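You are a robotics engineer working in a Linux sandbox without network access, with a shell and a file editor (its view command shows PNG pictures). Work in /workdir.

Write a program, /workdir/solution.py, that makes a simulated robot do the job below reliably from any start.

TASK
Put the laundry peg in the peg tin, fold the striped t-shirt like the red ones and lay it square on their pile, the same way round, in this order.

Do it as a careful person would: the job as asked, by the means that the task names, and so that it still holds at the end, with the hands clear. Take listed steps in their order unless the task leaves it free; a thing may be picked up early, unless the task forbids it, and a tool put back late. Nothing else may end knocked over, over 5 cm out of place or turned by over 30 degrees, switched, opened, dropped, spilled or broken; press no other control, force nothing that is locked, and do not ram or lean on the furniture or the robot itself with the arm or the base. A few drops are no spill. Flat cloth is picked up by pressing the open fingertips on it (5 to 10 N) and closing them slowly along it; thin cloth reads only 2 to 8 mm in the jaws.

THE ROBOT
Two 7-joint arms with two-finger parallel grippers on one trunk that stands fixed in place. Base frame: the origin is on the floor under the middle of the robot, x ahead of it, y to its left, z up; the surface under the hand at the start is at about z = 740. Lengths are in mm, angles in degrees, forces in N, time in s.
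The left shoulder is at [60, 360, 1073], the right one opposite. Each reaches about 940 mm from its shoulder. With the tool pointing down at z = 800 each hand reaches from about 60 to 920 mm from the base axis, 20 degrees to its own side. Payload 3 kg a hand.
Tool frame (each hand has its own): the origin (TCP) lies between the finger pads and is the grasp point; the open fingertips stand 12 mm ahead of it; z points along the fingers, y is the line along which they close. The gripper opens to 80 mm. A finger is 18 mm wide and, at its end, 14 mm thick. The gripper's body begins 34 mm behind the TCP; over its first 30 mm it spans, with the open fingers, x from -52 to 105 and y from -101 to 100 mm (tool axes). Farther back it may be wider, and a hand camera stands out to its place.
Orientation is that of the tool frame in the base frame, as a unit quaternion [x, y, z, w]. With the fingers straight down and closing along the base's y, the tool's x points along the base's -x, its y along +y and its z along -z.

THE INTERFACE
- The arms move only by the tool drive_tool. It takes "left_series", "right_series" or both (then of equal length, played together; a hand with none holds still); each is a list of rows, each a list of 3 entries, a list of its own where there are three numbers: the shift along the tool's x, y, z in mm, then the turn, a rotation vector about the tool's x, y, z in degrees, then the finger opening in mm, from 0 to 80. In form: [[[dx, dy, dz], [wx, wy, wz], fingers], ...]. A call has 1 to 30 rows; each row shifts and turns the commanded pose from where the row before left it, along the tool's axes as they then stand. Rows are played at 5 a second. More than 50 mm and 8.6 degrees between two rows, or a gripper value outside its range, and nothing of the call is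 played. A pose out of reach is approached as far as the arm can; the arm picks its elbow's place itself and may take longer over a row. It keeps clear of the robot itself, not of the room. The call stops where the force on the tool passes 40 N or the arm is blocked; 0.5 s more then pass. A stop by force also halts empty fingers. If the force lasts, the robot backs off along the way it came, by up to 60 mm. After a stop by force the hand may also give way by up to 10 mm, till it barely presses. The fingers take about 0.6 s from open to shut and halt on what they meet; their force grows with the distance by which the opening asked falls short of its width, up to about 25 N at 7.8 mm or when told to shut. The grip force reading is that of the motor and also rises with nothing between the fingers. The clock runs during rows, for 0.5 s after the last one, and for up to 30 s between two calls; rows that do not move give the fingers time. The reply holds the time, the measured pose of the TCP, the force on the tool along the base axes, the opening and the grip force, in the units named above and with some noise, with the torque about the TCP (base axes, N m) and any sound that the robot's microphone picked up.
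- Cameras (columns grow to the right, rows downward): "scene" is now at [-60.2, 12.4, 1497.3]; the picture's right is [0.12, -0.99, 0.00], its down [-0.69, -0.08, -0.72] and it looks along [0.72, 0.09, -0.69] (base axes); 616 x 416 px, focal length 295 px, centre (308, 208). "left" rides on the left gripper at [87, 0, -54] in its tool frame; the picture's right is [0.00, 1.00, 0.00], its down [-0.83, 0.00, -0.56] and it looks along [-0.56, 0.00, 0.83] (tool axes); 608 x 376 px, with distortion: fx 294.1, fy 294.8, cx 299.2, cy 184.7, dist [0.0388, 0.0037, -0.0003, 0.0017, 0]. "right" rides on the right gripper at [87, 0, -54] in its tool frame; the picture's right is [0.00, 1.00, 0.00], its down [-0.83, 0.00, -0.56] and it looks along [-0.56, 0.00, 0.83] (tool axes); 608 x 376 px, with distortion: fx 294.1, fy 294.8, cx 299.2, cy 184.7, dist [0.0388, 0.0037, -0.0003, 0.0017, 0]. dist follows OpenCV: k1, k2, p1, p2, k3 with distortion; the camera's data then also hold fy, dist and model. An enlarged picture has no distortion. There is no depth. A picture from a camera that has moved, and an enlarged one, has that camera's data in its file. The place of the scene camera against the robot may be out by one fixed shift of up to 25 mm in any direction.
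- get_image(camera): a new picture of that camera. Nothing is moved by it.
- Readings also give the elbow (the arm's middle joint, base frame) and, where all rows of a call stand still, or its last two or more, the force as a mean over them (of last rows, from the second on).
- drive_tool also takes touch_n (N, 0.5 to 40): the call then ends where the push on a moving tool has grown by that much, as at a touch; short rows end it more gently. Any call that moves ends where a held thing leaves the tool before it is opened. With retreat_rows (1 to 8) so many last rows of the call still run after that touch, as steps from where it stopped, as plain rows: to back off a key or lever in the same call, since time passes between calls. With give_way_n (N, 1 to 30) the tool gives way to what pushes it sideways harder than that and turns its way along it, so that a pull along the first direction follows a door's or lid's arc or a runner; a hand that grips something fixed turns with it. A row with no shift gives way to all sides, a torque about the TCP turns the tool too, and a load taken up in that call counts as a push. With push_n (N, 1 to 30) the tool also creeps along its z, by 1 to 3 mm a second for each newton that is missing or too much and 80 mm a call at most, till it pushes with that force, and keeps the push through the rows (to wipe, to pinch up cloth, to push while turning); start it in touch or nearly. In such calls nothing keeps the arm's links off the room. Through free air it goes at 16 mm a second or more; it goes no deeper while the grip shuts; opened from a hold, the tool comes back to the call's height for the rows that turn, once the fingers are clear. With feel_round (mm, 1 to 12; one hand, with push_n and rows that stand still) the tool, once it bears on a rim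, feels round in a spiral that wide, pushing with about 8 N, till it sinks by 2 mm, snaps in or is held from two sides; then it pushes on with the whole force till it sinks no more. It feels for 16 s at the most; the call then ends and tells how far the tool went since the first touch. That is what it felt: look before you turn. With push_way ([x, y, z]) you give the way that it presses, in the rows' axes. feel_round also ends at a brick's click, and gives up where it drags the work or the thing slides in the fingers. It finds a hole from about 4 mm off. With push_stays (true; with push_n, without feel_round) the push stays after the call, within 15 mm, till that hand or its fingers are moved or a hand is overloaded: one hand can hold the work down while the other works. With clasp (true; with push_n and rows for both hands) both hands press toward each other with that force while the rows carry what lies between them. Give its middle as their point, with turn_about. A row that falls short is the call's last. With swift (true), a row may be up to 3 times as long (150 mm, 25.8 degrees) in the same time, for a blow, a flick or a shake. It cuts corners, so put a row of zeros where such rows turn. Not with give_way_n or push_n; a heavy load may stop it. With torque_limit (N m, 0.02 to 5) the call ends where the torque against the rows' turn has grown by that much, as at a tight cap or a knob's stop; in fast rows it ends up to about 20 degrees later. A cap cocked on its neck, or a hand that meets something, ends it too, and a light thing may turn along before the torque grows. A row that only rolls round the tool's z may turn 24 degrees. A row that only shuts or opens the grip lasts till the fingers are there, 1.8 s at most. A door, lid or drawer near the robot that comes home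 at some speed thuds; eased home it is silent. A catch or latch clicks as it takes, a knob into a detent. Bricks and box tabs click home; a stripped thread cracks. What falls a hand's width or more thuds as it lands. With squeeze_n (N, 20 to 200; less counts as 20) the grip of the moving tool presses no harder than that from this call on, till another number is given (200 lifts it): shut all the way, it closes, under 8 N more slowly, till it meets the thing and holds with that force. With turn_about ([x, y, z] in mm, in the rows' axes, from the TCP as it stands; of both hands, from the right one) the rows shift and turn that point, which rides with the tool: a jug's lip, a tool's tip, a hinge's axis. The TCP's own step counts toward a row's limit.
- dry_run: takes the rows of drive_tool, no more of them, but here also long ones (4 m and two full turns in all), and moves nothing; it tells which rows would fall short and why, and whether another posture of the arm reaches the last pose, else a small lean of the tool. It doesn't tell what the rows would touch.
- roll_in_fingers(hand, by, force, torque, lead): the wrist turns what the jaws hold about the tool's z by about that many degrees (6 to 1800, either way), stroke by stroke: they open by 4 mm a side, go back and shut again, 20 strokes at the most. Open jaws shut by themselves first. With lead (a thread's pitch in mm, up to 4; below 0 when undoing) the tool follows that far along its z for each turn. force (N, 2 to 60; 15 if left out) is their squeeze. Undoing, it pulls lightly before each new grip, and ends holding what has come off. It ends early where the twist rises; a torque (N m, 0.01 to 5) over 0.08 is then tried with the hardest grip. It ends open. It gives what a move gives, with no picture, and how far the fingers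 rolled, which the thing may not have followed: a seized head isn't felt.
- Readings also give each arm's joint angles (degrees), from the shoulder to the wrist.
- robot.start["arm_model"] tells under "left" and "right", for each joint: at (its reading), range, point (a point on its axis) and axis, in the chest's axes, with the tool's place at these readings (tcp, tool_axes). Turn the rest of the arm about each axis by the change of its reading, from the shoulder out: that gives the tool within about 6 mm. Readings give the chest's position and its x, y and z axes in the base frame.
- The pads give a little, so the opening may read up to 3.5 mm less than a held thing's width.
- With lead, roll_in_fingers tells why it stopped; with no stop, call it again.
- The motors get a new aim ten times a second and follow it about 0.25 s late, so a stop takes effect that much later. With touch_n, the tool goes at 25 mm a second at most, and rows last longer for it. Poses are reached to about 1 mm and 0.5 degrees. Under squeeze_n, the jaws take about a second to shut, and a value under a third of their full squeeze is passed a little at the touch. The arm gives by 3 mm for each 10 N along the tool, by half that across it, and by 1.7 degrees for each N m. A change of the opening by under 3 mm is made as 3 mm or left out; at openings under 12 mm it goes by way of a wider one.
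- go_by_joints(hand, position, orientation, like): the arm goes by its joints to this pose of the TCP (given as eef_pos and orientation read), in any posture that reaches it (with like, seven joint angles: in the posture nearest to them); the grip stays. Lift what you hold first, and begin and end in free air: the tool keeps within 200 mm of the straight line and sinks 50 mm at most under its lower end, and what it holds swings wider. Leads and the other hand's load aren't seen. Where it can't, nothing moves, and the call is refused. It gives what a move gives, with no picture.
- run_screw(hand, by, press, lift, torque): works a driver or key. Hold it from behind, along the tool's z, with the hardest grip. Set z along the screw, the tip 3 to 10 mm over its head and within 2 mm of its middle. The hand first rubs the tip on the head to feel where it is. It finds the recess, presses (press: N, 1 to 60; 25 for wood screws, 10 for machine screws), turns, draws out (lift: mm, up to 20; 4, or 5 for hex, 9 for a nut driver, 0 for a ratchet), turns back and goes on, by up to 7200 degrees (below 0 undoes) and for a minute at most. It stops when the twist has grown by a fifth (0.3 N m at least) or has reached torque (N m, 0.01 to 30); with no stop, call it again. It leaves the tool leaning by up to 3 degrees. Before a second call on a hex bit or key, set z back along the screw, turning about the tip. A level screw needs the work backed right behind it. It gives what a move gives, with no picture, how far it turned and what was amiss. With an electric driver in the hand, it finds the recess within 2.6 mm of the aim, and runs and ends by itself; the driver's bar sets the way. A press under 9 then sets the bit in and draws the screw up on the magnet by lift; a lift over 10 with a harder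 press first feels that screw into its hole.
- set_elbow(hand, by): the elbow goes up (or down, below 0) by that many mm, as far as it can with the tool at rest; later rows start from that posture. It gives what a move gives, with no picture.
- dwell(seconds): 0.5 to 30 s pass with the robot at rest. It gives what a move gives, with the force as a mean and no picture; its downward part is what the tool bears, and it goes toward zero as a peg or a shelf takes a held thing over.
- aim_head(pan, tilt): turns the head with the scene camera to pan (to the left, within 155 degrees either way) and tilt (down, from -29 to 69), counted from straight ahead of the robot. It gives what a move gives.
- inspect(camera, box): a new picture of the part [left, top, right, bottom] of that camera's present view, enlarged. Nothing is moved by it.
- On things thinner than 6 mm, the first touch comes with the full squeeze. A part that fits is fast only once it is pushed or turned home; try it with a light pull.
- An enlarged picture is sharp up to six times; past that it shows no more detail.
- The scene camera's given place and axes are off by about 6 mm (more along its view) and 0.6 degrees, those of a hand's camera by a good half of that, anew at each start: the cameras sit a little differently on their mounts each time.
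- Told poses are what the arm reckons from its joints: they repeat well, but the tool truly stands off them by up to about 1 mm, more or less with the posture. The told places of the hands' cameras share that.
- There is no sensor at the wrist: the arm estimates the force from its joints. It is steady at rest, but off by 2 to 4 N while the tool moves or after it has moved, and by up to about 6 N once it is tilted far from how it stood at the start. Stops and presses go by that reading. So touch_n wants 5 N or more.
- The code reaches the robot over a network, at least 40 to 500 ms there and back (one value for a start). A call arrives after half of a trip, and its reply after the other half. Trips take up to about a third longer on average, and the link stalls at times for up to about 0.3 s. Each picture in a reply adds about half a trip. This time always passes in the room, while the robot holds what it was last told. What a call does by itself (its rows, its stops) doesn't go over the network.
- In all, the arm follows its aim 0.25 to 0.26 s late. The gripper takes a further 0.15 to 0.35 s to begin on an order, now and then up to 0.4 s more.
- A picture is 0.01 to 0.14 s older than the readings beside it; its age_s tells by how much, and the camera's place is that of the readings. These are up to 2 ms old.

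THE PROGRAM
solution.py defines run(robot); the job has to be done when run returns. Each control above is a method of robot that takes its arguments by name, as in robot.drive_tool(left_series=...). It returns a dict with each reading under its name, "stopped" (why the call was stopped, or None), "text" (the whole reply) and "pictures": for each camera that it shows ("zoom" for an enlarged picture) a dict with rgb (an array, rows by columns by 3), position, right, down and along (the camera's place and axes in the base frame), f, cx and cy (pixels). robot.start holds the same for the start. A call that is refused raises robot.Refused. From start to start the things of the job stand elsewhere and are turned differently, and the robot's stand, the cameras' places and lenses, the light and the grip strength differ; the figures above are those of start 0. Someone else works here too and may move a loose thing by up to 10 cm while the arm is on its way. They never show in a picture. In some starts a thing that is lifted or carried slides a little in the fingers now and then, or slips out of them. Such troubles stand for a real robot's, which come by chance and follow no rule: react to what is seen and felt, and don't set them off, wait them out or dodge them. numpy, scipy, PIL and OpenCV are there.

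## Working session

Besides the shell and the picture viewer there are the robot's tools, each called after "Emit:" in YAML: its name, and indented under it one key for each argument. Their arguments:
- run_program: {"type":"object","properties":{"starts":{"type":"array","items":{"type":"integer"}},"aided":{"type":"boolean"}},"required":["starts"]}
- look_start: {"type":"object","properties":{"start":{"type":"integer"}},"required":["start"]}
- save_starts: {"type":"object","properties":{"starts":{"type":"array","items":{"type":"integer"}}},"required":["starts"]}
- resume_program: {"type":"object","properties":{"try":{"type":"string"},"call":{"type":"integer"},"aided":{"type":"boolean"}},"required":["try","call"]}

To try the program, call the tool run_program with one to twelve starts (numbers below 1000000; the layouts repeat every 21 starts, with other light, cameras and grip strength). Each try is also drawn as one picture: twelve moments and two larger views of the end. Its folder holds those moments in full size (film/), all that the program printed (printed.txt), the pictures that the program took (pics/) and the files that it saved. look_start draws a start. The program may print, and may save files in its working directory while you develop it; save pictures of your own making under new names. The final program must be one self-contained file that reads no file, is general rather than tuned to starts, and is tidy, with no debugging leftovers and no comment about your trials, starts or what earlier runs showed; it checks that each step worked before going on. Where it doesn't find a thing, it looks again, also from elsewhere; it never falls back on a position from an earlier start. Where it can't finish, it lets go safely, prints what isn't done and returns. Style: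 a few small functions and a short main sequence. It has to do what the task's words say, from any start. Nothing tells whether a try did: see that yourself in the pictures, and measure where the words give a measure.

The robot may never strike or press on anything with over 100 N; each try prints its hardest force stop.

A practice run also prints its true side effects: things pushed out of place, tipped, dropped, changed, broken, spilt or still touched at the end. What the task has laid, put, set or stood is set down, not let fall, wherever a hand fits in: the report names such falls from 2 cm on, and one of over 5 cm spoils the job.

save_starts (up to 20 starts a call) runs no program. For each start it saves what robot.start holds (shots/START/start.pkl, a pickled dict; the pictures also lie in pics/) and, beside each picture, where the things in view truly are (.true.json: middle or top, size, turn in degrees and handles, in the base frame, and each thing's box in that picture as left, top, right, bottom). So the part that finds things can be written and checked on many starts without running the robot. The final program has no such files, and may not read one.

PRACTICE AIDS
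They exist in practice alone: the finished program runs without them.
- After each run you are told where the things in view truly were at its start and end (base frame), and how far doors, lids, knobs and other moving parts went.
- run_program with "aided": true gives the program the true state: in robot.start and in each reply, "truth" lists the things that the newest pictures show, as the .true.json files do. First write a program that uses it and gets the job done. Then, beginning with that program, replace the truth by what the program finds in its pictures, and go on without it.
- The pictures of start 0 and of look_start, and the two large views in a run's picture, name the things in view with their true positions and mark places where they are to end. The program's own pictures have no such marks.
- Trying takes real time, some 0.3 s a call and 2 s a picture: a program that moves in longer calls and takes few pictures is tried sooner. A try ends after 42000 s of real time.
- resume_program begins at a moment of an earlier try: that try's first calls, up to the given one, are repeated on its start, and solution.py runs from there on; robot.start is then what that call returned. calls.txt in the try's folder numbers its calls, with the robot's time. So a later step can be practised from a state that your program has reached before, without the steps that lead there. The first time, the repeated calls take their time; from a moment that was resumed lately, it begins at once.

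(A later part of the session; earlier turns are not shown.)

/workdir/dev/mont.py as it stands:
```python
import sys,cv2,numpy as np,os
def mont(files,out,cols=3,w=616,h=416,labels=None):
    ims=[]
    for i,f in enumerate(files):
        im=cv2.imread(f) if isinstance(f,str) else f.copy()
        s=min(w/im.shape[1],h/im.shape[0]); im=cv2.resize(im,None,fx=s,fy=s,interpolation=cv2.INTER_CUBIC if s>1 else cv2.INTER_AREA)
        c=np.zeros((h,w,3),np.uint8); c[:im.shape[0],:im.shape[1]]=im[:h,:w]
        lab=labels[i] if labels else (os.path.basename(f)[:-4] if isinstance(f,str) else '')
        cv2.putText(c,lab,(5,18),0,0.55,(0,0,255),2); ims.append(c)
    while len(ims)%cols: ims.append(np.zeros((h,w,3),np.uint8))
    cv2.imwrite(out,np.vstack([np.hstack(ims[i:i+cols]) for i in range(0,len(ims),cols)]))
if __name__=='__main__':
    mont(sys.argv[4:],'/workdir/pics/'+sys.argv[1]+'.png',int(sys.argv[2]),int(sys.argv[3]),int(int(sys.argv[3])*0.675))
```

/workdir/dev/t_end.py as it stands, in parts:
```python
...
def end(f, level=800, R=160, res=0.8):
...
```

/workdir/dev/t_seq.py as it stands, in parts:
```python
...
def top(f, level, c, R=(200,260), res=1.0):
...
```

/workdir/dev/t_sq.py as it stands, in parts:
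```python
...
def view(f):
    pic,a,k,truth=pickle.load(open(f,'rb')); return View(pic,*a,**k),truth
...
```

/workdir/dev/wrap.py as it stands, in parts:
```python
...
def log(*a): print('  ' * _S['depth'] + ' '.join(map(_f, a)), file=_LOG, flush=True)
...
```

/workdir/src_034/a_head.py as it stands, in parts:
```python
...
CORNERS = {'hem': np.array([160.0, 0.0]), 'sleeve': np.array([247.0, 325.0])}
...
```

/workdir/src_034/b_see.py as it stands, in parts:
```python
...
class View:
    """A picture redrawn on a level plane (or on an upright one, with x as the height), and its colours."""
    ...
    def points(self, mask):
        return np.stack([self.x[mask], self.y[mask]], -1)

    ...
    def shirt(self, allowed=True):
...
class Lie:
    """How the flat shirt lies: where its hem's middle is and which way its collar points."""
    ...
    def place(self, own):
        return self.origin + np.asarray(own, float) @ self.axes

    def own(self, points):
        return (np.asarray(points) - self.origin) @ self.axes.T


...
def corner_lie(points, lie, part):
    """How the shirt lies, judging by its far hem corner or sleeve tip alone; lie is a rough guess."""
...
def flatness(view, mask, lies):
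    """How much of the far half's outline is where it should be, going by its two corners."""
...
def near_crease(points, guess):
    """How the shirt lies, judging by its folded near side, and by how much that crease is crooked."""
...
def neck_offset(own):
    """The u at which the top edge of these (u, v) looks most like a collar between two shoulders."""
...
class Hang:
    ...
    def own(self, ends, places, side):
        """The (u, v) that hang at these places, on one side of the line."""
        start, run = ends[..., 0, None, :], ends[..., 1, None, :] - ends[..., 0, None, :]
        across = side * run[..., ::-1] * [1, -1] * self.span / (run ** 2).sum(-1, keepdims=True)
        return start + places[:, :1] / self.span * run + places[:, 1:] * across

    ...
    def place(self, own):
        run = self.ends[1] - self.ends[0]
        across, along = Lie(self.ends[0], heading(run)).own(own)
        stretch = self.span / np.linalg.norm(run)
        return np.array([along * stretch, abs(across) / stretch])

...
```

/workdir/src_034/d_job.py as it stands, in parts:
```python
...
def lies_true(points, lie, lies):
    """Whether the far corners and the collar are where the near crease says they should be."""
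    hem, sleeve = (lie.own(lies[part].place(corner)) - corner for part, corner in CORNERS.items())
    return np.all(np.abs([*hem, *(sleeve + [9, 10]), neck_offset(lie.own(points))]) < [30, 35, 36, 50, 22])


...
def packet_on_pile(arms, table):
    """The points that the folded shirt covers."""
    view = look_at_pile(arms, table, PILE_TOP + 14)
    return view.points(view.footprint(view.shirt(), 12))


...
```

```bash
cd /workdir && ls runs/034_start101/*.png | cut -d/ -f3 | tr '\n' ' '; sed -n 1,140p runs/034_start101/log.txt | grep -vE "^\s*#|truth" | cut -c1-170; python3 dev/mont.py m 4 480 $(ls runs/034_start101/v*.png | sed -n '3,14p') $(ls runs/034_start101/v*hang_taut.png)
```

```text
film.png v01_.png v02_.png v03_put_peg_in_tin.png v04_pick_peg.png v05_pick_peg.png v06_put_peg_in_tin.png v07_pick_peg.png v08_pick_peg.png v09_put_peg_in_tin.png v10_pick_peg.png v11_put_peg_in_tin.png v12_pick_peg.png v13_put_peg_in_tin.png v14_pick_peg.png v15_put_peg_in_tin.png v16_pick_peg.png v17_put_peg_in_tin.png v18_pick_peg.png v19_pick_peg.png v20_bring_peg_to_tin.png v21_bring_peg_to_tin.png v22_peg_in_tin.png v23_find_pile.png v24_pinch_corner.png v25_take_far_corner.png v26_hang_taut.png v27_covers_pile.png v28_find_pile.png v29_pinch_corner.png v30_take_far_corner.png v31_take_far_corner.png v32_hang_taut.png v33_covers_pile.png v34_find_pile.png v35_pinch_corner.png v36_take_far_corner.png v37_hang_taut.png v38_covers_pile.png v39_find_pile.png v40_pinch_corner.png v41_take_far_corner.png v42_hang_taut.png   view v01_
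< find_box ([760.0, 262.5],125.00,80.00,0.00)
< find_box ([783.1, -489.2],249.34,177.40,-28.50)
< find_edge 525.00
  view v02_
< find_edge 535.60
> put_peg_in_tin . .
    view v03_put_peg_in_tin
  < find_peg ([766.2, -300.0],86.62,19.45,45.00)
  > pick_peg . . right ([766.2, -300.0],86.62,19.45,45.00)
      view v04_pick_peg
    < find_peg ([767.1, -307.7],83.91,14.86,48.81)
      view v05_pick_peg
    < find_peg ([766.8, -306.8],87.33,15.08,48.58)
    !  pick_peg it slipped out of the fingers
  > let_go . .
    view v06_put_peg_in_tin
  < find_peg ([699.6, -258.6],84.61,19.17,39.29)
  > pick_peg . . right ([699.6, -258.6],84.61,19.17,39.29)
      view v07_pick_peg
    < find_peg ([699.8, -265.1],85.27,15.31,38.66)
      view v08_pick_peg
    < find_peg ([699.4, -264.6],88.08,15.93,38.66)
  < pick_peg True
  < free_spot [582.5, 27.5]
  > set_peg_down . right [582.5, 27.5] 740.00 60
    view v09_put_peg_in_tin
  < find_peg ([527.5, -127.5],70.00,25.00,-90.00)
  > pick_peg . . left ([527.5, -127.5],70.00,25.00,-90.00)
      view v10_pick_peg
    !  pick_peg the peg is not where it was
  > let_go . .
    view v11_put_peg_in_tin
  < find_peg ([527.5, -128.8],72.50,25.00,-90.00)
  > pick_peg . . left ([527.5, -128.8],72.50,25.00,-90.00)
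      view v12_pick_peg
    !  pick_peg the peg is not where it was
  > let_go . .
    view v13_put_peg_in_tin
  < find_peg ([528.8, -128.8],72.50,27.50,-90.00)
  > pick_peg . . left ([528.8, -128.8],72.50,27.50,-90.00)
      view v14_pick_peg
    !  pick_peg the peg is not where it was
  > let_go . .
    view v15_put_peg_in_tin
  < find_peg ([528.7, -131.5],77.66,25.79,-86.82)
  > pick_peg . . left ([528.7, -131.5],77.66,25.79,-86.82)
      view v16_pick_peg
    !  pick_peg the peg is not where it was
  > let_go . .
    view v17_put_peg_in_tin
  < find_peg ([584.6, 30.8],82.24,16.56,59.74)
  > pick_peg . . left ([584.6, 30.8],82.24,16.56,59.74)
      view v18_pick_peg
    < find_peg ([577.3, 21.4],82.11,15.38,60.26)
      view v19_pick_peg
    < find_peg ([578.1, 21.5],84.28,15.63,60.26)
  < pick_peg True
  > bring_peg_to_tin . .
      view v20_bring_peg_to_tin
    < find_box ([741.0, 247.2],129.00,85.50,0.00)
      view v21_bring_peg_to_tin
    < find_box ([725.0, 248.5],99.00,85.50,0.00)
    > set_peg_down . left [725.0, 248.5] 744.00 -0.00
  > peg_in_tin . .
      view v22_peg_in_tin
    < find_box ([752.5, 247.8],141.00,94.50,0.00)
  < peg_in_tin True
```

View /workdir/pics/m.png

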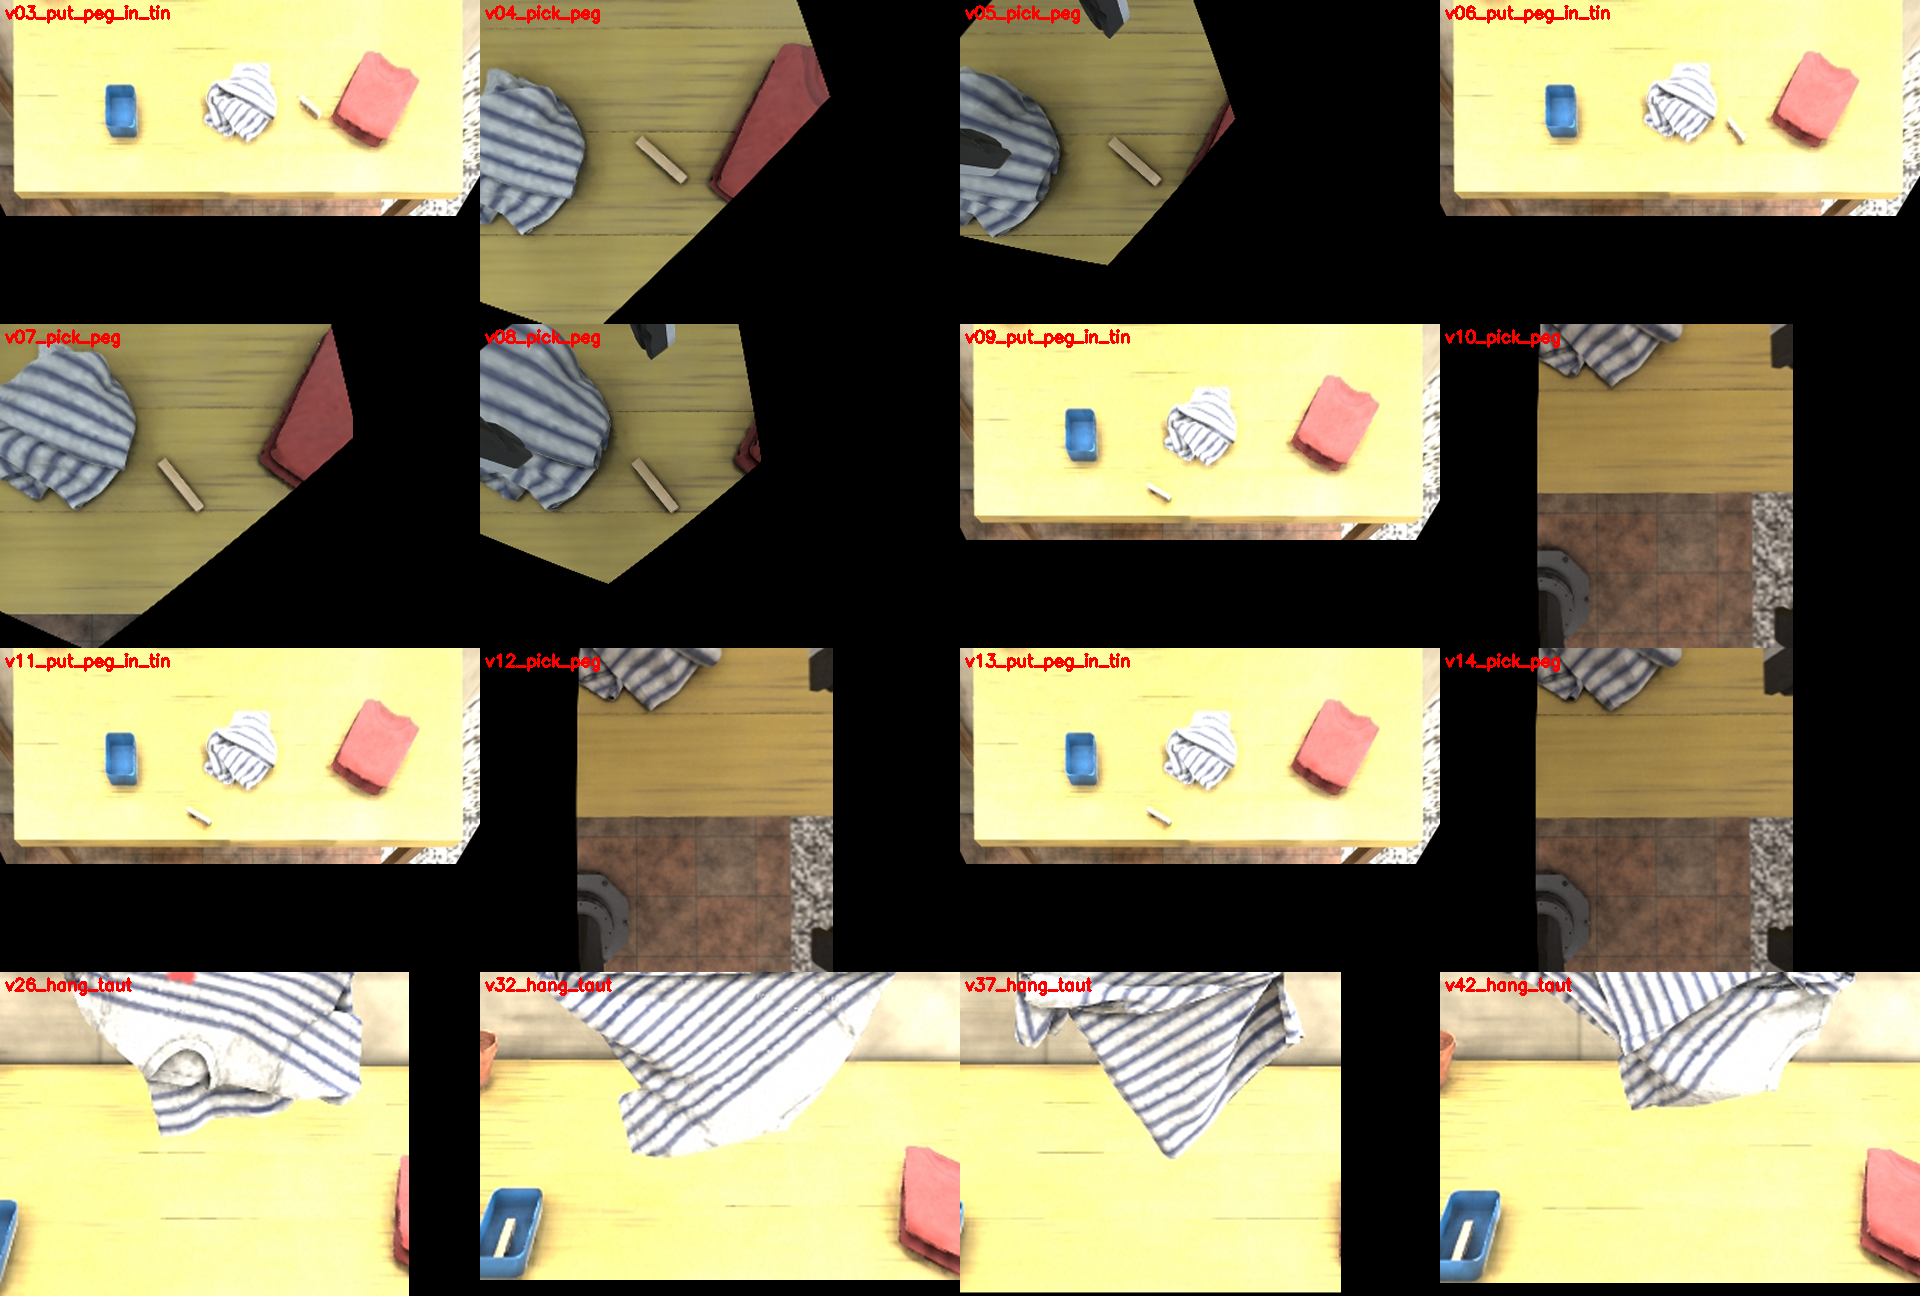

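Emit:
save_starts:
  starts: [2000,2001,2002,2003,2004,2005,2006,2007,2008,2009,2010,2011,2012,2013,2014,2015,2016,2017,2018,2019]

```text
shots/2000: start.pkl, pics/000_scene.true.json, pics/000_right.true.json, pics/000_left.true.json
shots/2001: start.pkl, pics/000_scene.true.json, pics/000_right.true.json, pics/000_left.true.json
shots/2002: start.pkl, pics/000_scene.true.json, pics/000_right.true.json, pics/000_left.true.json
shots/2003: start.pkl, pics/000_scene.true.json, pics/000_right.true.json, pics/000_left.true.json
shots/2004: start.pkl, pics/000_scene.true.json, pics/000_right.true.json, pics/000_left.true.json
shots/2005: start.pkl, pics/000_scene.true.json, pics/000_right.true.json, pics/000_left.true.json
shots/2006: start.pkl, pics/000_scene.true.json, pics/000_right.true.json, pics/000_left.true.json
shots/2007: start.pkl, pics/000_scene.true.json, pics/000_right.true.json, pics/000_left.true.json
shots/2008: start.pkl, pics/000_scene.true.json, pics/000_right.true.json, pics/000_left.true.json
shots/2009: start.pkl, pics/000_scene.true.json, pics/000_right.true.json, pics/000_left.true.json
shots/2010: start.pkl, pics/000_scene.true.json, pics/000_right.true.json, pics/000_left.true.json
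shots/2011: start.pkl, pics/000_scene.true.json, pics/000_right.true.json, pics/000_left.true.json
shots/2012: start.pkl, pics/000_scene.true.json, pics/000_right.true.json, pics/000_left.true.json
shots/2013: start.pkl, pics/000_scene.true.json, pics/000_right.true.json, pics/000_left.true.json
shots/2014: start.pkl, pics/000_scene.true.json, pics/000_right.true.json, pics/000_left.true.json
shots/2015: start.pkl, pics/000_scene.true.json, pics/000_right.true.json, pics/000_left.true.json
shots/2016: start.pkl, pics/000_scene.true.json, pics/000_right.true.json, pics/000_left.true.json
shots/2017: start.pkl, pics/000_scene.true.json, pics/000_right.true.json, pics/000_left.true.json
shots/2018: start.pkl, pics/000_scene.true.json, pics/000_right.true.json, pics/000_left.true.json
shots/2019: start.pkl, pics/000_scene.true.json, pics/000_right.true.json, pics/000_left.true.json
```

```bash
cd /workdir; ls shots | tr '\n' ' '; cat > dev/t_exp.py <<'E'
import glob,re,numpy as np,cv2
seen={}
for f in sorted(glob.glob('/workdir/shots/*/pics/000_*.png'))+sorted(glob.glob('/workdir/runs/*/pics/000_*.png')):
    n=int(re.search(r'(?:shots/|start)(\d+)',f)[1]); cam=f.split('_')[-1][:-4]
    if cam not in('scene','left','right') or (n,cam) in seen: continue
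    im=cv2.imread(f)[...,::-1].astype(float); b=np.log(im+4); red,blue=b[...,0]-b[...,1],b[...,2]-b[...,1]
    w=(blue<-0.4)&(red<0.33)&(im[...,1]>np.percentile(im[...,1],40))
    if w.sum()<2000: continue
    seen[n,cam]=(np.median(im[w],0),np.median(red[w]),np.median(blue[w]),np.mean(im[w][:,0]>250))
for cam in('scene','left','right'):
    S=sorted([(v[0][1],n,v) for (n,c),v in seen.items() if c==cam],key=lambda x:x[0])
    print(cam,len(S),'G pct',np.percentile([s[0] for s in S],[0,10,50,90,100]),'red',np.round(np.percentile([s[2][1] for s in S],[0,10,50,90,100]),2))
    for s in S[:3]+S[-8:]: print('  ',s[1],s[2][0],np.round(s[2][1:],2))
E
python3 dev/t_exp.py
```

```text
0 1 10 11 12 13 14 15 16 17 18 19 2 20 2000 2001 2002 2003 2004 2005 2006 2007 2008 2009 2010 2011 2012 2013 2014 2015 2016 2017 2018 2019 21 22 23 3 4 5 6 7 8 9 scene 101 G pct [112. 124. 144. 166. 254.] red [0.   0.08 0.14 0.18 0.22]
   2002 [135. 112.  61.] [ 0.18 -0.58  0.  ]
   2019 [143. 113.  64.] [ 0.22 -0.55  0.  ]
   79 [144. 117.  63.] [ 0.2 -0.6  0. ]
   2009 [193. 168.  98.] [ 0.13 -0.52  0.  ]
   124 [201. 168.  97.] [ 0.18 -0.53  0.  ]
   110 [194. 170.  98.] [ 0.13 -0.53  0.  ]
   91 [207. 175.  97.] [ 0.16 -0.57  0.  ]
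   89 [197. 178. 107.] [ 0.1 -0.5  0. ]
   117 [224. 186. 107.] [ 0.18 -0.53  0.02]
   29 [198. 187. 113.] [ 0.05 -0.49  0.  ]
   101 [255. 254. 161.] [ 0.   -0.44  0.93]
left 101 G pct [102. 121. 146. 176. 220.] red [0.03 0.1  0.14 0.19 0.24]
   69 [120. 102.  59.] [ 0.15 -0.52  0.  ]
   37 [123. 108.  68.] [ 0.12 -0.45  0.  ]
   32 [126. 111.  63.] [ 0.12 -0.55  0.  ]
   108 [212. 179. 103.] [ 0.16 -0.55  0.  ]
   89 [203. 180. 109.] [ 0.12 -0.49  0.  ]
   2014 [214. 182. 100.] [ 0.16 -0.59  0.  ]
   2001 [219. 187. 108.] [ 0.15 -0.54  0.  ]
   117 [218. 187. 113.] [ 0.15 -0.49  0.01]
   2008 [211. 192. 119.] [ 0.09 -0.47  0.  ]
   49 [232. 203. 124.] [ 0.13 -0.49  0.11]
   2016 [239. 220. 142.] [ 0.08 -0.43  0.25]
right 101 G pct [111. 127. 146. 168. 206.] red [0.02 0.1  0.14 0.18 0.25]
   69 [127. 111.  64.] [ 0.14 -0.52  0.  ]
   10 [136. 115.  63.] [ 0.16 -0.57  0.  ]
   100 [144. 119.  64.] [ 0.18 -0.59  0.  ]
   124 [205. 174. 103.] [ 0.16 -0.51  0.  ]
   2017 [201. 176. 100.] [ 0.13 -0.55  0.  ]
   20 [216. 177. 100.] [ 0.19 -0.55  0.  ]
   85 [204. 179. 102.] [ 0.13 -0.55  0.  ]
   6 [204. 182. 114.] [ 0.11 -0.45  0.  ]
   89 [202. 184. 111.] [ 0.09 -0.5   0.  ]
   117 [218. 188. 112.] [ 0.15 -0.5   0.  ]
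   29 [234. 206. 121.] [ 0.13 -0.52  0.01]
```

```bash
cd /workdir && cat dev/t_one.py | head -20; cat dev/t_seq.py | head -30; cat > dev/t_true.py <<'E'
import sys,glob,re; sys.path.insert(0,'/workdir/dev')
from t_one import *
from t_seq import top
from mont import mont
ims,labs=[],[]
for d in sorted(glob.glob(sys.argv[1])):
    L=open(d+'/log.txt').read().split('\n'); guess=v=None; front=exact=None
    for i,l in enumerate(L):
        s=l.strip()
        if s.startswith('> lay_across'): exact=s.endswith('True'); front='front True' in s
        if s.startswith('< lay_across'):
            m=re.search(r'Lie\(\[([-\d.]+), ([-\d.]+)\],([-\d.]+)\)',s); guess=Lie((float(m[1]),float(m[2])),float(m[3]))
        if s.startswith('view') and 'fold_sides' in s and exact and front and guess.angle>0:
            f=d+'/'+s.split()[1]+'.pkl'; pic,a,k,truth=pickle.load(open(f,'rb')); view=View(pic,*a,**k); mask=view.shirt(); P=view.points(mask)
            lies={p:corner_lie(P,guess,p) for p in CORNERS}; flat=flatness(view,mask,lies); lie,cr=near_crease(P,guess)
            hem,sl=(lie.own(lies[p].place(c))-c for p,c in CORNERS.items())
            t=[x for x in truth or [] if x['name'].startswith('striped')]
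            nk=lie.own(t[0]['neck'][:2]).round() if t else None
            ok=lies_true(P,lie,lies)
            print(d[5:],s.split()[1][:3],'flat %.2f crooked %.0f'%(flat,cr),'hem',hem.round(),'sleeve',(sl+[9,10]).round(),'neck',neck_offset(lie.own(P)),nk,ok)
            if not ok and flat>0.6: c=(np.array(a[0])+a[1])/2; ims.append(top(f,745,(c[0]+25,c[1]),(210,270),1.0)); labs.append(d[5:]+s.split()[1][:3])
if ims: mont(ims[:12],'/workdir/pics/m.png',4,500,400,labs)
E
python3 dev/t_true.py 'runs/028_start*'; python3 dev/t_true.py 'runs/034_start*'
```

```text
import sys,glob; sys.path.insert(0,'/workdir/dev')
from t_end import *
def flat(f, c, ang, level, R=160, res=0.6, Rv=None):
    pic,a,k,truth=pickle.load(open(f,'rb')); Rv=Rv or R
    L=Lie(c,ang); v,u=np.meshgrid(np.arange(Rv,-Rv,-res),np.arange(-R,R,res),indexing='ij')
    P=L.place(np.stack([u,v],-1)); col,row=project(pic,np.dstack([P,np.full(u.shape,level)]))
    im=cv2.remap(pic['rgb'],col.astype(np.float32),row.astype(np.float32),cv2.INTER_CUBIC)[...,::-1].copy()
    px=lambda u,v:(int((u+R)/res),int((Rv-v)/res))
    for s in(-1,1): cv2.line(im,px(s*94.5,-Rv),px(s*94.5,Rv),(0,255,255),1)
    for t in truth or []:
        if t['name'].startswith('striped'):
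            cv2.circle(im,px(*L.own(t['neck'][:2])),3,(0,255,0),-1)
            for q in t['own_corners']: cv2.circle(im,px(*L.own(q[:2])),3,(255,0,255),-1)
    return im
if __name__=='__main__':
    ims=[flat('runs/028_start63/v23_fold_in_half.pkl',(618.8,-35),88.8,748,160,0.8,240),flat('runs/031_start63/v01_.pkl',(618,76),90,762),sorted(glob.glob('runs/031_start63/*peek*'))[0]]
    mont(ims,'pics/end.png',3,600,600,['strip','packet','hang'])
import sys,glob,pickle,numpy as np,cv2
sys.path.insert(0,'/workdir/dev'); from mont import mont
G={}; exec(''.join(open(f'/workdir/src/{n}.py').read() for n in ('a_head','b_see','c_move','d_job')),G); globals().update(G)
def top(f, level, c, R=(200,260), res=1.0):
    pic,a,k,truth=pickle.load(open(f,'rb'))
    x,y=np.meshgrid(np.arange(c[0]+R[0],c[0]-R[0],-res),np.arange(c[1]+R[1],c[1]-R[1],-res),indexing='ij')
    col,row=project(pic,np.dstack([x,y,np.full(x.shape,level)]))
    im=cv2.remap(pic['rgb'],col.astype(np.float32),row.astype(np.float32),cv2.INTER_CUBIC)[...,::-1].copy()
    px=lambda p:(int((c[1]+R[1]-p[1])/res),int((c[0]+R[0]-p[0])/res))
    for gx in range(500,901,100):
        for gy in range(-400,401,100): cv2.drawMarker(im,px((gx,gy)),(0,0,0),cv2.MARKER_CROSS,7,1)
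    for t in truth or []:
        if t['name'].startswith('striped'):
            cv2.circle(im,px(t['neck']),3,(0,255,0),-1)
            for q in t['own_corners']: cv2.circle(im,px(q),3,(255,0,255),-1)
    return im
if __name__=='__main__':
    ims,labs=[],[]
    for n in sys.argv[2:]:
        d=f'/workdir/runs/{sys.argv[1]}_start{n}/'
        half=sorted(glob.glob(d+'*fold_in_half.pkl'))[-1]; side=[f for f in sorted(glob.glob(d+'*fold_sides.pkl')) if f<half][-1]; lay=[f for f in sorted(glob.glob(d+'*lay_on_pile.pkl')) if f>half][:1]
        for f,l in [(side,745),(half,752)]+[(x,762) for x in lay]: ims.append(top(f,l,(690,-60))); labs.append(n+' '+f.split('/')[-1][:-4])
        if not lay: ims.append(np.zeros_like(ims[-1])); labs.append('')
    mont(ims,'/workdir/pics/seq.png',3,520,400,labs)
028_start63 v18 flat 0.84 crooked 16 hem [-4. 52.] sleeve [-57.  31.] neck -16 [-28. 328.] False
028_start63 v22 flat 0.83 crooked 3 hem [ 3. 13.] sleeve [ -2. -10.] neck -8 [  3. 426.] True
028_start66 v30 flat 0.67 crooked 3 hem [-18.  -1.] sleeve [-12. -46.] neck -4 [  3. 401.] True
028_start69 v33 flat 1.00 crooked 3 hem [-3.  7.] sleeve [-5. 15.] neck -24 [-29. 419.] False
028_start71 v49 flat 0.41 crooked 3 hem [-3. 21.] sleeve [-24. -33.] neck -16 [ -6. 421.] True
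028_start71 v53 flat 0.69 crooked 4 hem [-8.  6.] sleeve [-29. -40.] neck -12 [ -9. 400.] True
028_start72 v34 flat 0.72 crooked 4 hem [-6. 13.] sleeve [-26. -25.] neck -24 [-13. 406.] False
028_start73 v26 flat 1.00 crooked 2 hem [ 2. -7.] sleeve [ 10. -11.] neck 4 [ 14. 416.] True
028_start74 v31 flat 0.88 crooked 3 hem [-11.  12.] sleeve [-15.  -7.] neck -4 [  5. 418.] True
028_start77 v20 flat 0.76 crooked 2 hem [ 7. -1.] sleeve [  6. -35.] neck 12 [ 16. 409.] True
028_start82 v24 flat 1.00 crooked 6 hem [-1. -4.] sleeve [10.  2.] neck -4 [ 18. 427.] True
028_start83 v23 flat 0.64 crooked 6 hem [-3.  8.] sleeve [-17. -36.] neck -8 [  5. 411.] True
034_start100 v29 flat 1.00 crooked 4 hem [-2.  5.] sleeve [ 9. -0.] neck -8 [ -2. 428.] True
034_start85 v22 flat 0.79 crooked 3 hem [3. 8.] sleeve [ 11. -32.] neck 8 [  8. 412.] True
034_start85 v38 flat 0.95 crooked 19 hem [6. 8.] sleeve [ 23. -17.] neck 12 [ 15. 414.] True
034_start85 v42 flat 0.98 crooked 4 hem [-3. 21.] sleeve [10.  1.] neck 4 [  7. 422.] True
034_start86 v39 flat 0.78 crooked 3 hem [-4. 10.] sleeve [  6. -31.] neck 8 [ 17. 414.] True
034_start86 v58 flat 0.81 crooked 4 hem [-26.  -3.] sleeve [ -8. -44.] neck 16 [ 22. 411.] True
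034_start88 v23 flat 1.00 crooked 2 hem [-6. -6.] sleeve [ 0. -4.] neck 0 [ 11. 421.] True
034_start89 v22 flat 0.99 crooked 4 hem [-41. -20.] sleeve [ -7. -39.] neck -8 [ -2. 406.] False
034_start89 v26 flat 0.77 crooked 3 hem [-35.  10.] sleeve [-17. -36.] neck -8 [ -1. 411.] False
034_start89 v30 flat 0.78 crooked 2 hem [-32.   3.] sleeve [-27. -36.] neck -16 [ -9. 413.] False
034_start89 v34 flat 0.26 crooked 9 hem [-12.  37.] sleeve [-91.   9.] neck 36 [-51. 426.] False
034_start89 v48 flat 0.71 crooked 2 hem [-22.  -1.] sleeve [-18. -38.] neck -16 [ -6. 418.] True
034_start89 v73 flat 1.00 crooked 5 hem [-48.  -9.] sleeve [-27.  -2.] neck -28 [-25. 419.] False
034_start90 v28 flat 0.63 crooked 5 hem [-30.   5.] sleeve [-26. -31.] neck -20 [-10. 398.] False
034_start90 v32 flat 0.67 crooked 2 hem [-8. 17.] sleeve [-24. -39.] neck -8 [ -5. 415.] True
034_start91 v28 flat 0.74 crooked 14 hem [ 9. 21.] sleeve [ -1. -36.] neck 0 [  9. 420.] True
034_start92 v28 flat 0.78 crooked 8 hem [-24.   0.] sleeve [-14.  -7.] neck -24 [-22. 416.] False
034_start92 v32 flat 0.64 crooked 2 hem [-10.  -5.] sleeve [-15. -43.] neck -4 [  4. 411.] True
034_start96 v23 flat 0.84 crooked 2 hem [ 6. 31.] sleeve [-9. -4.] neck -16 [ -3. 427.] True
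034_start96 v50 flat 0.69 crooked 3 hem [ 2. 13.] sleeve [  1. -26.] neck 0 [  6. 413.] True
034_start97 v44 flat 0.64 crooked 2 hem [0. 9.] sleeve [-23. -11.] neck -16 [ -5. 426.] True
034_start99 v22 flat 0.89 crooked 4 hem [-13.   9.] sleeve [ -3. -20.] neck -4 [ 12. 415.] True
```

View /workdir/pics/m.png

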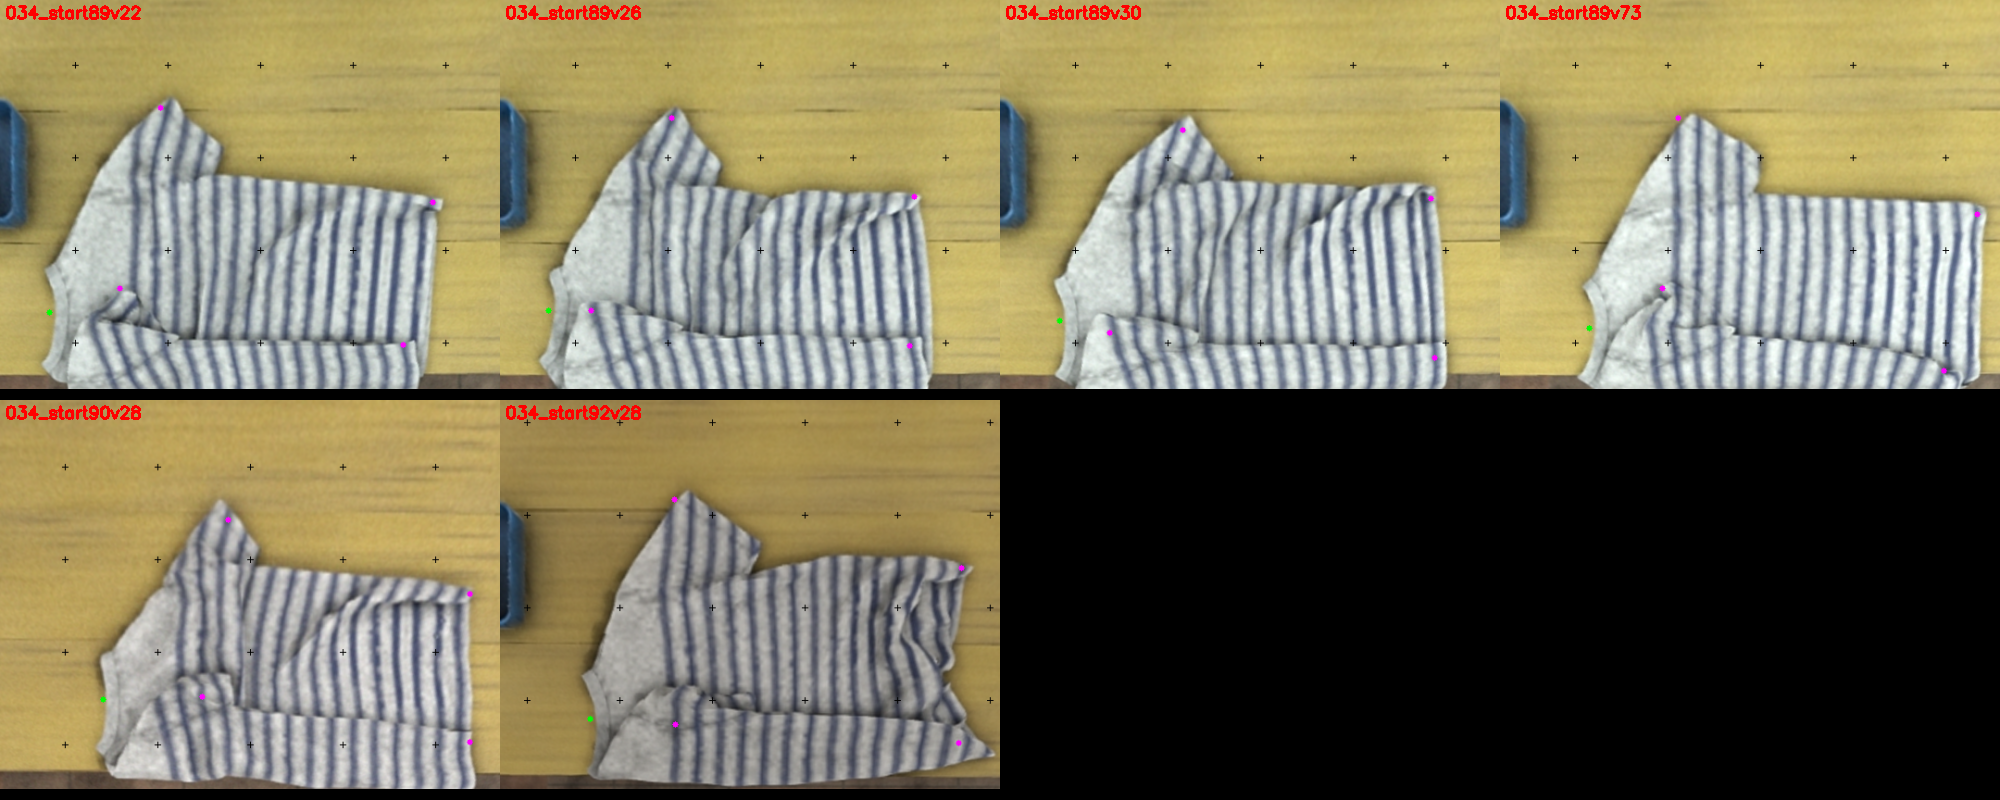

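```bash
cd /workdir && cat > dev/t_all.py <<'E'
import sys,glob; sys.path.insert(0,'/workdir/dev')
from t_end import *
ims,labs=[],[]
for d in sys.argv[1:]:
    for f in sorted(glob.glob(d+'/*packet_on_pile.pkl')): ims.append(end(f)); labs.append(f.split('/')[1][4:]+' '+f.split('/')[2][:3])
mont(ims,'/workdir/pics/end.png',6,333,333,labs)
E
python3 dev/t_all.py runs/034_start{88,89,86,92,97}; for n in 88 89 86 92 97; do echo == $n; grep -E "tuck_in|sticking_out|< bulge|overhang|< square_up|> square_up" runs/034_start$n/log.txt | tail -22| cut -c1-160; done
```

```text
== 88
  < bulge 9.28
  < bulge 3.30
> square_up . .
  < sticking_out (-1,44.59,108.17,89.76)
  > tuck_in . Lie([636.6, -241.5],9.5) -1 44.59 108.17 89.76
  < sticking_out (1,50.28,111.46,97.32)
  > tuck_in . Lie([636.6, -241.5],9.5) 1 50.28 111.46 97.32
  < sticking_out (-1,-4.70,99.30,90.42)
  > tuck_in . Lie([636.6, -241.5],9.5) -1 -4.70 99.30 90.42
  < sticking_out (-1,42.71,96.67,86.50)
  > tuck_in . Lie([636.6, -241.5],9.5) -1 42.71 96.67 86.50
  < sticking_out (-1,-20.03,91.41,86.50)
  < overhang 12.05
  < bulge 4.45
< square_up True
== 89
  < bulge 6.35
  < bulge 3.41
> square_up . .
  < sticking_out (1,35.23,117.29,101.56)
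  > tuck_in . Lie([652.4, -266.0],10.5) 1 35.23 117.29 101.56
  < sticking_out (1,36.97,110.52,99.59)
  > tuck_in . Lie([652.4, -266.0],10.5) 1 36.97 110.52 99.59
  < sticking_out (-1,56.34,96.90,86.50)
  > tuck_in . Lie([652.4, -266.0],10.5) -1 56.34 96.90 86.50
  < sticking_out (1,27.43,108.19,99.68)
  > tuck_in . Lie([652.4, -266.0],10.5) 1 27.43 108.19 99.68
  < sticking_out (1,27.28,107.09,99.68)
  < overhang 11.64
  < bulge 17.10
< square_up False
== 86
  < bulge 18.54
  < bulge 14.93
  < bulge 2.75
> square_up . .
  < sticking_out (1,59.56,117.29,98.12)
  > tuck_in . Lie([642.7, -242.5],9.7) 1 59.56 117.29 98.12
  < sticking_out (-1,25.11,114.36,97.32)
  > tuck_in . Lie([642.7, -242.5],9.7) -1 25.11 114.36 97.32
  < sticking_out (-1,26.75,107.39,94.18)
  > tuck_in . Lie([642.7, -242.5],9.7) -1 26.75 107.39 94.18
  < sticking_out (1,49.24,109.32,96.44)
  > tuck_in . Lie([642.7, -242.5],9.7) 1 49.24 109.32 96.44
  < sticking_out (-1,25.87,105.42,92.21)
  > tuck_in . Lie([642.7, -242.5],9.7) -1 25.87 105.42 92.21
  < overhang 41.63
< square_up False
== 92
  < bulge 11.70
  < bulge 3.12
> square_up . .
  < sticking_out (-1,47.45,99.80,86.50)
  > tuck_in . Lie([648.0, -311.9],9.7) -1 47.45 99.80 86.50
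  < sticking_out (1,-2.60,98.67,86.50)
  > tuck_in . Lie([648.0, -311.9],9.7) 1 -2.60 98.67 86.50
  < sticking_out (-1,48.25,93.88,86.50)
  < overhang 16.34
  < bulge 11.51
< square_up True
== 97
  < bulge 4.65
  < bulge 4.00
> square_up . .
  < sticking_out (1,21.88,105.78,98.78)
  < overhang 12.34
  < bulge 8.13
< square_up True
```

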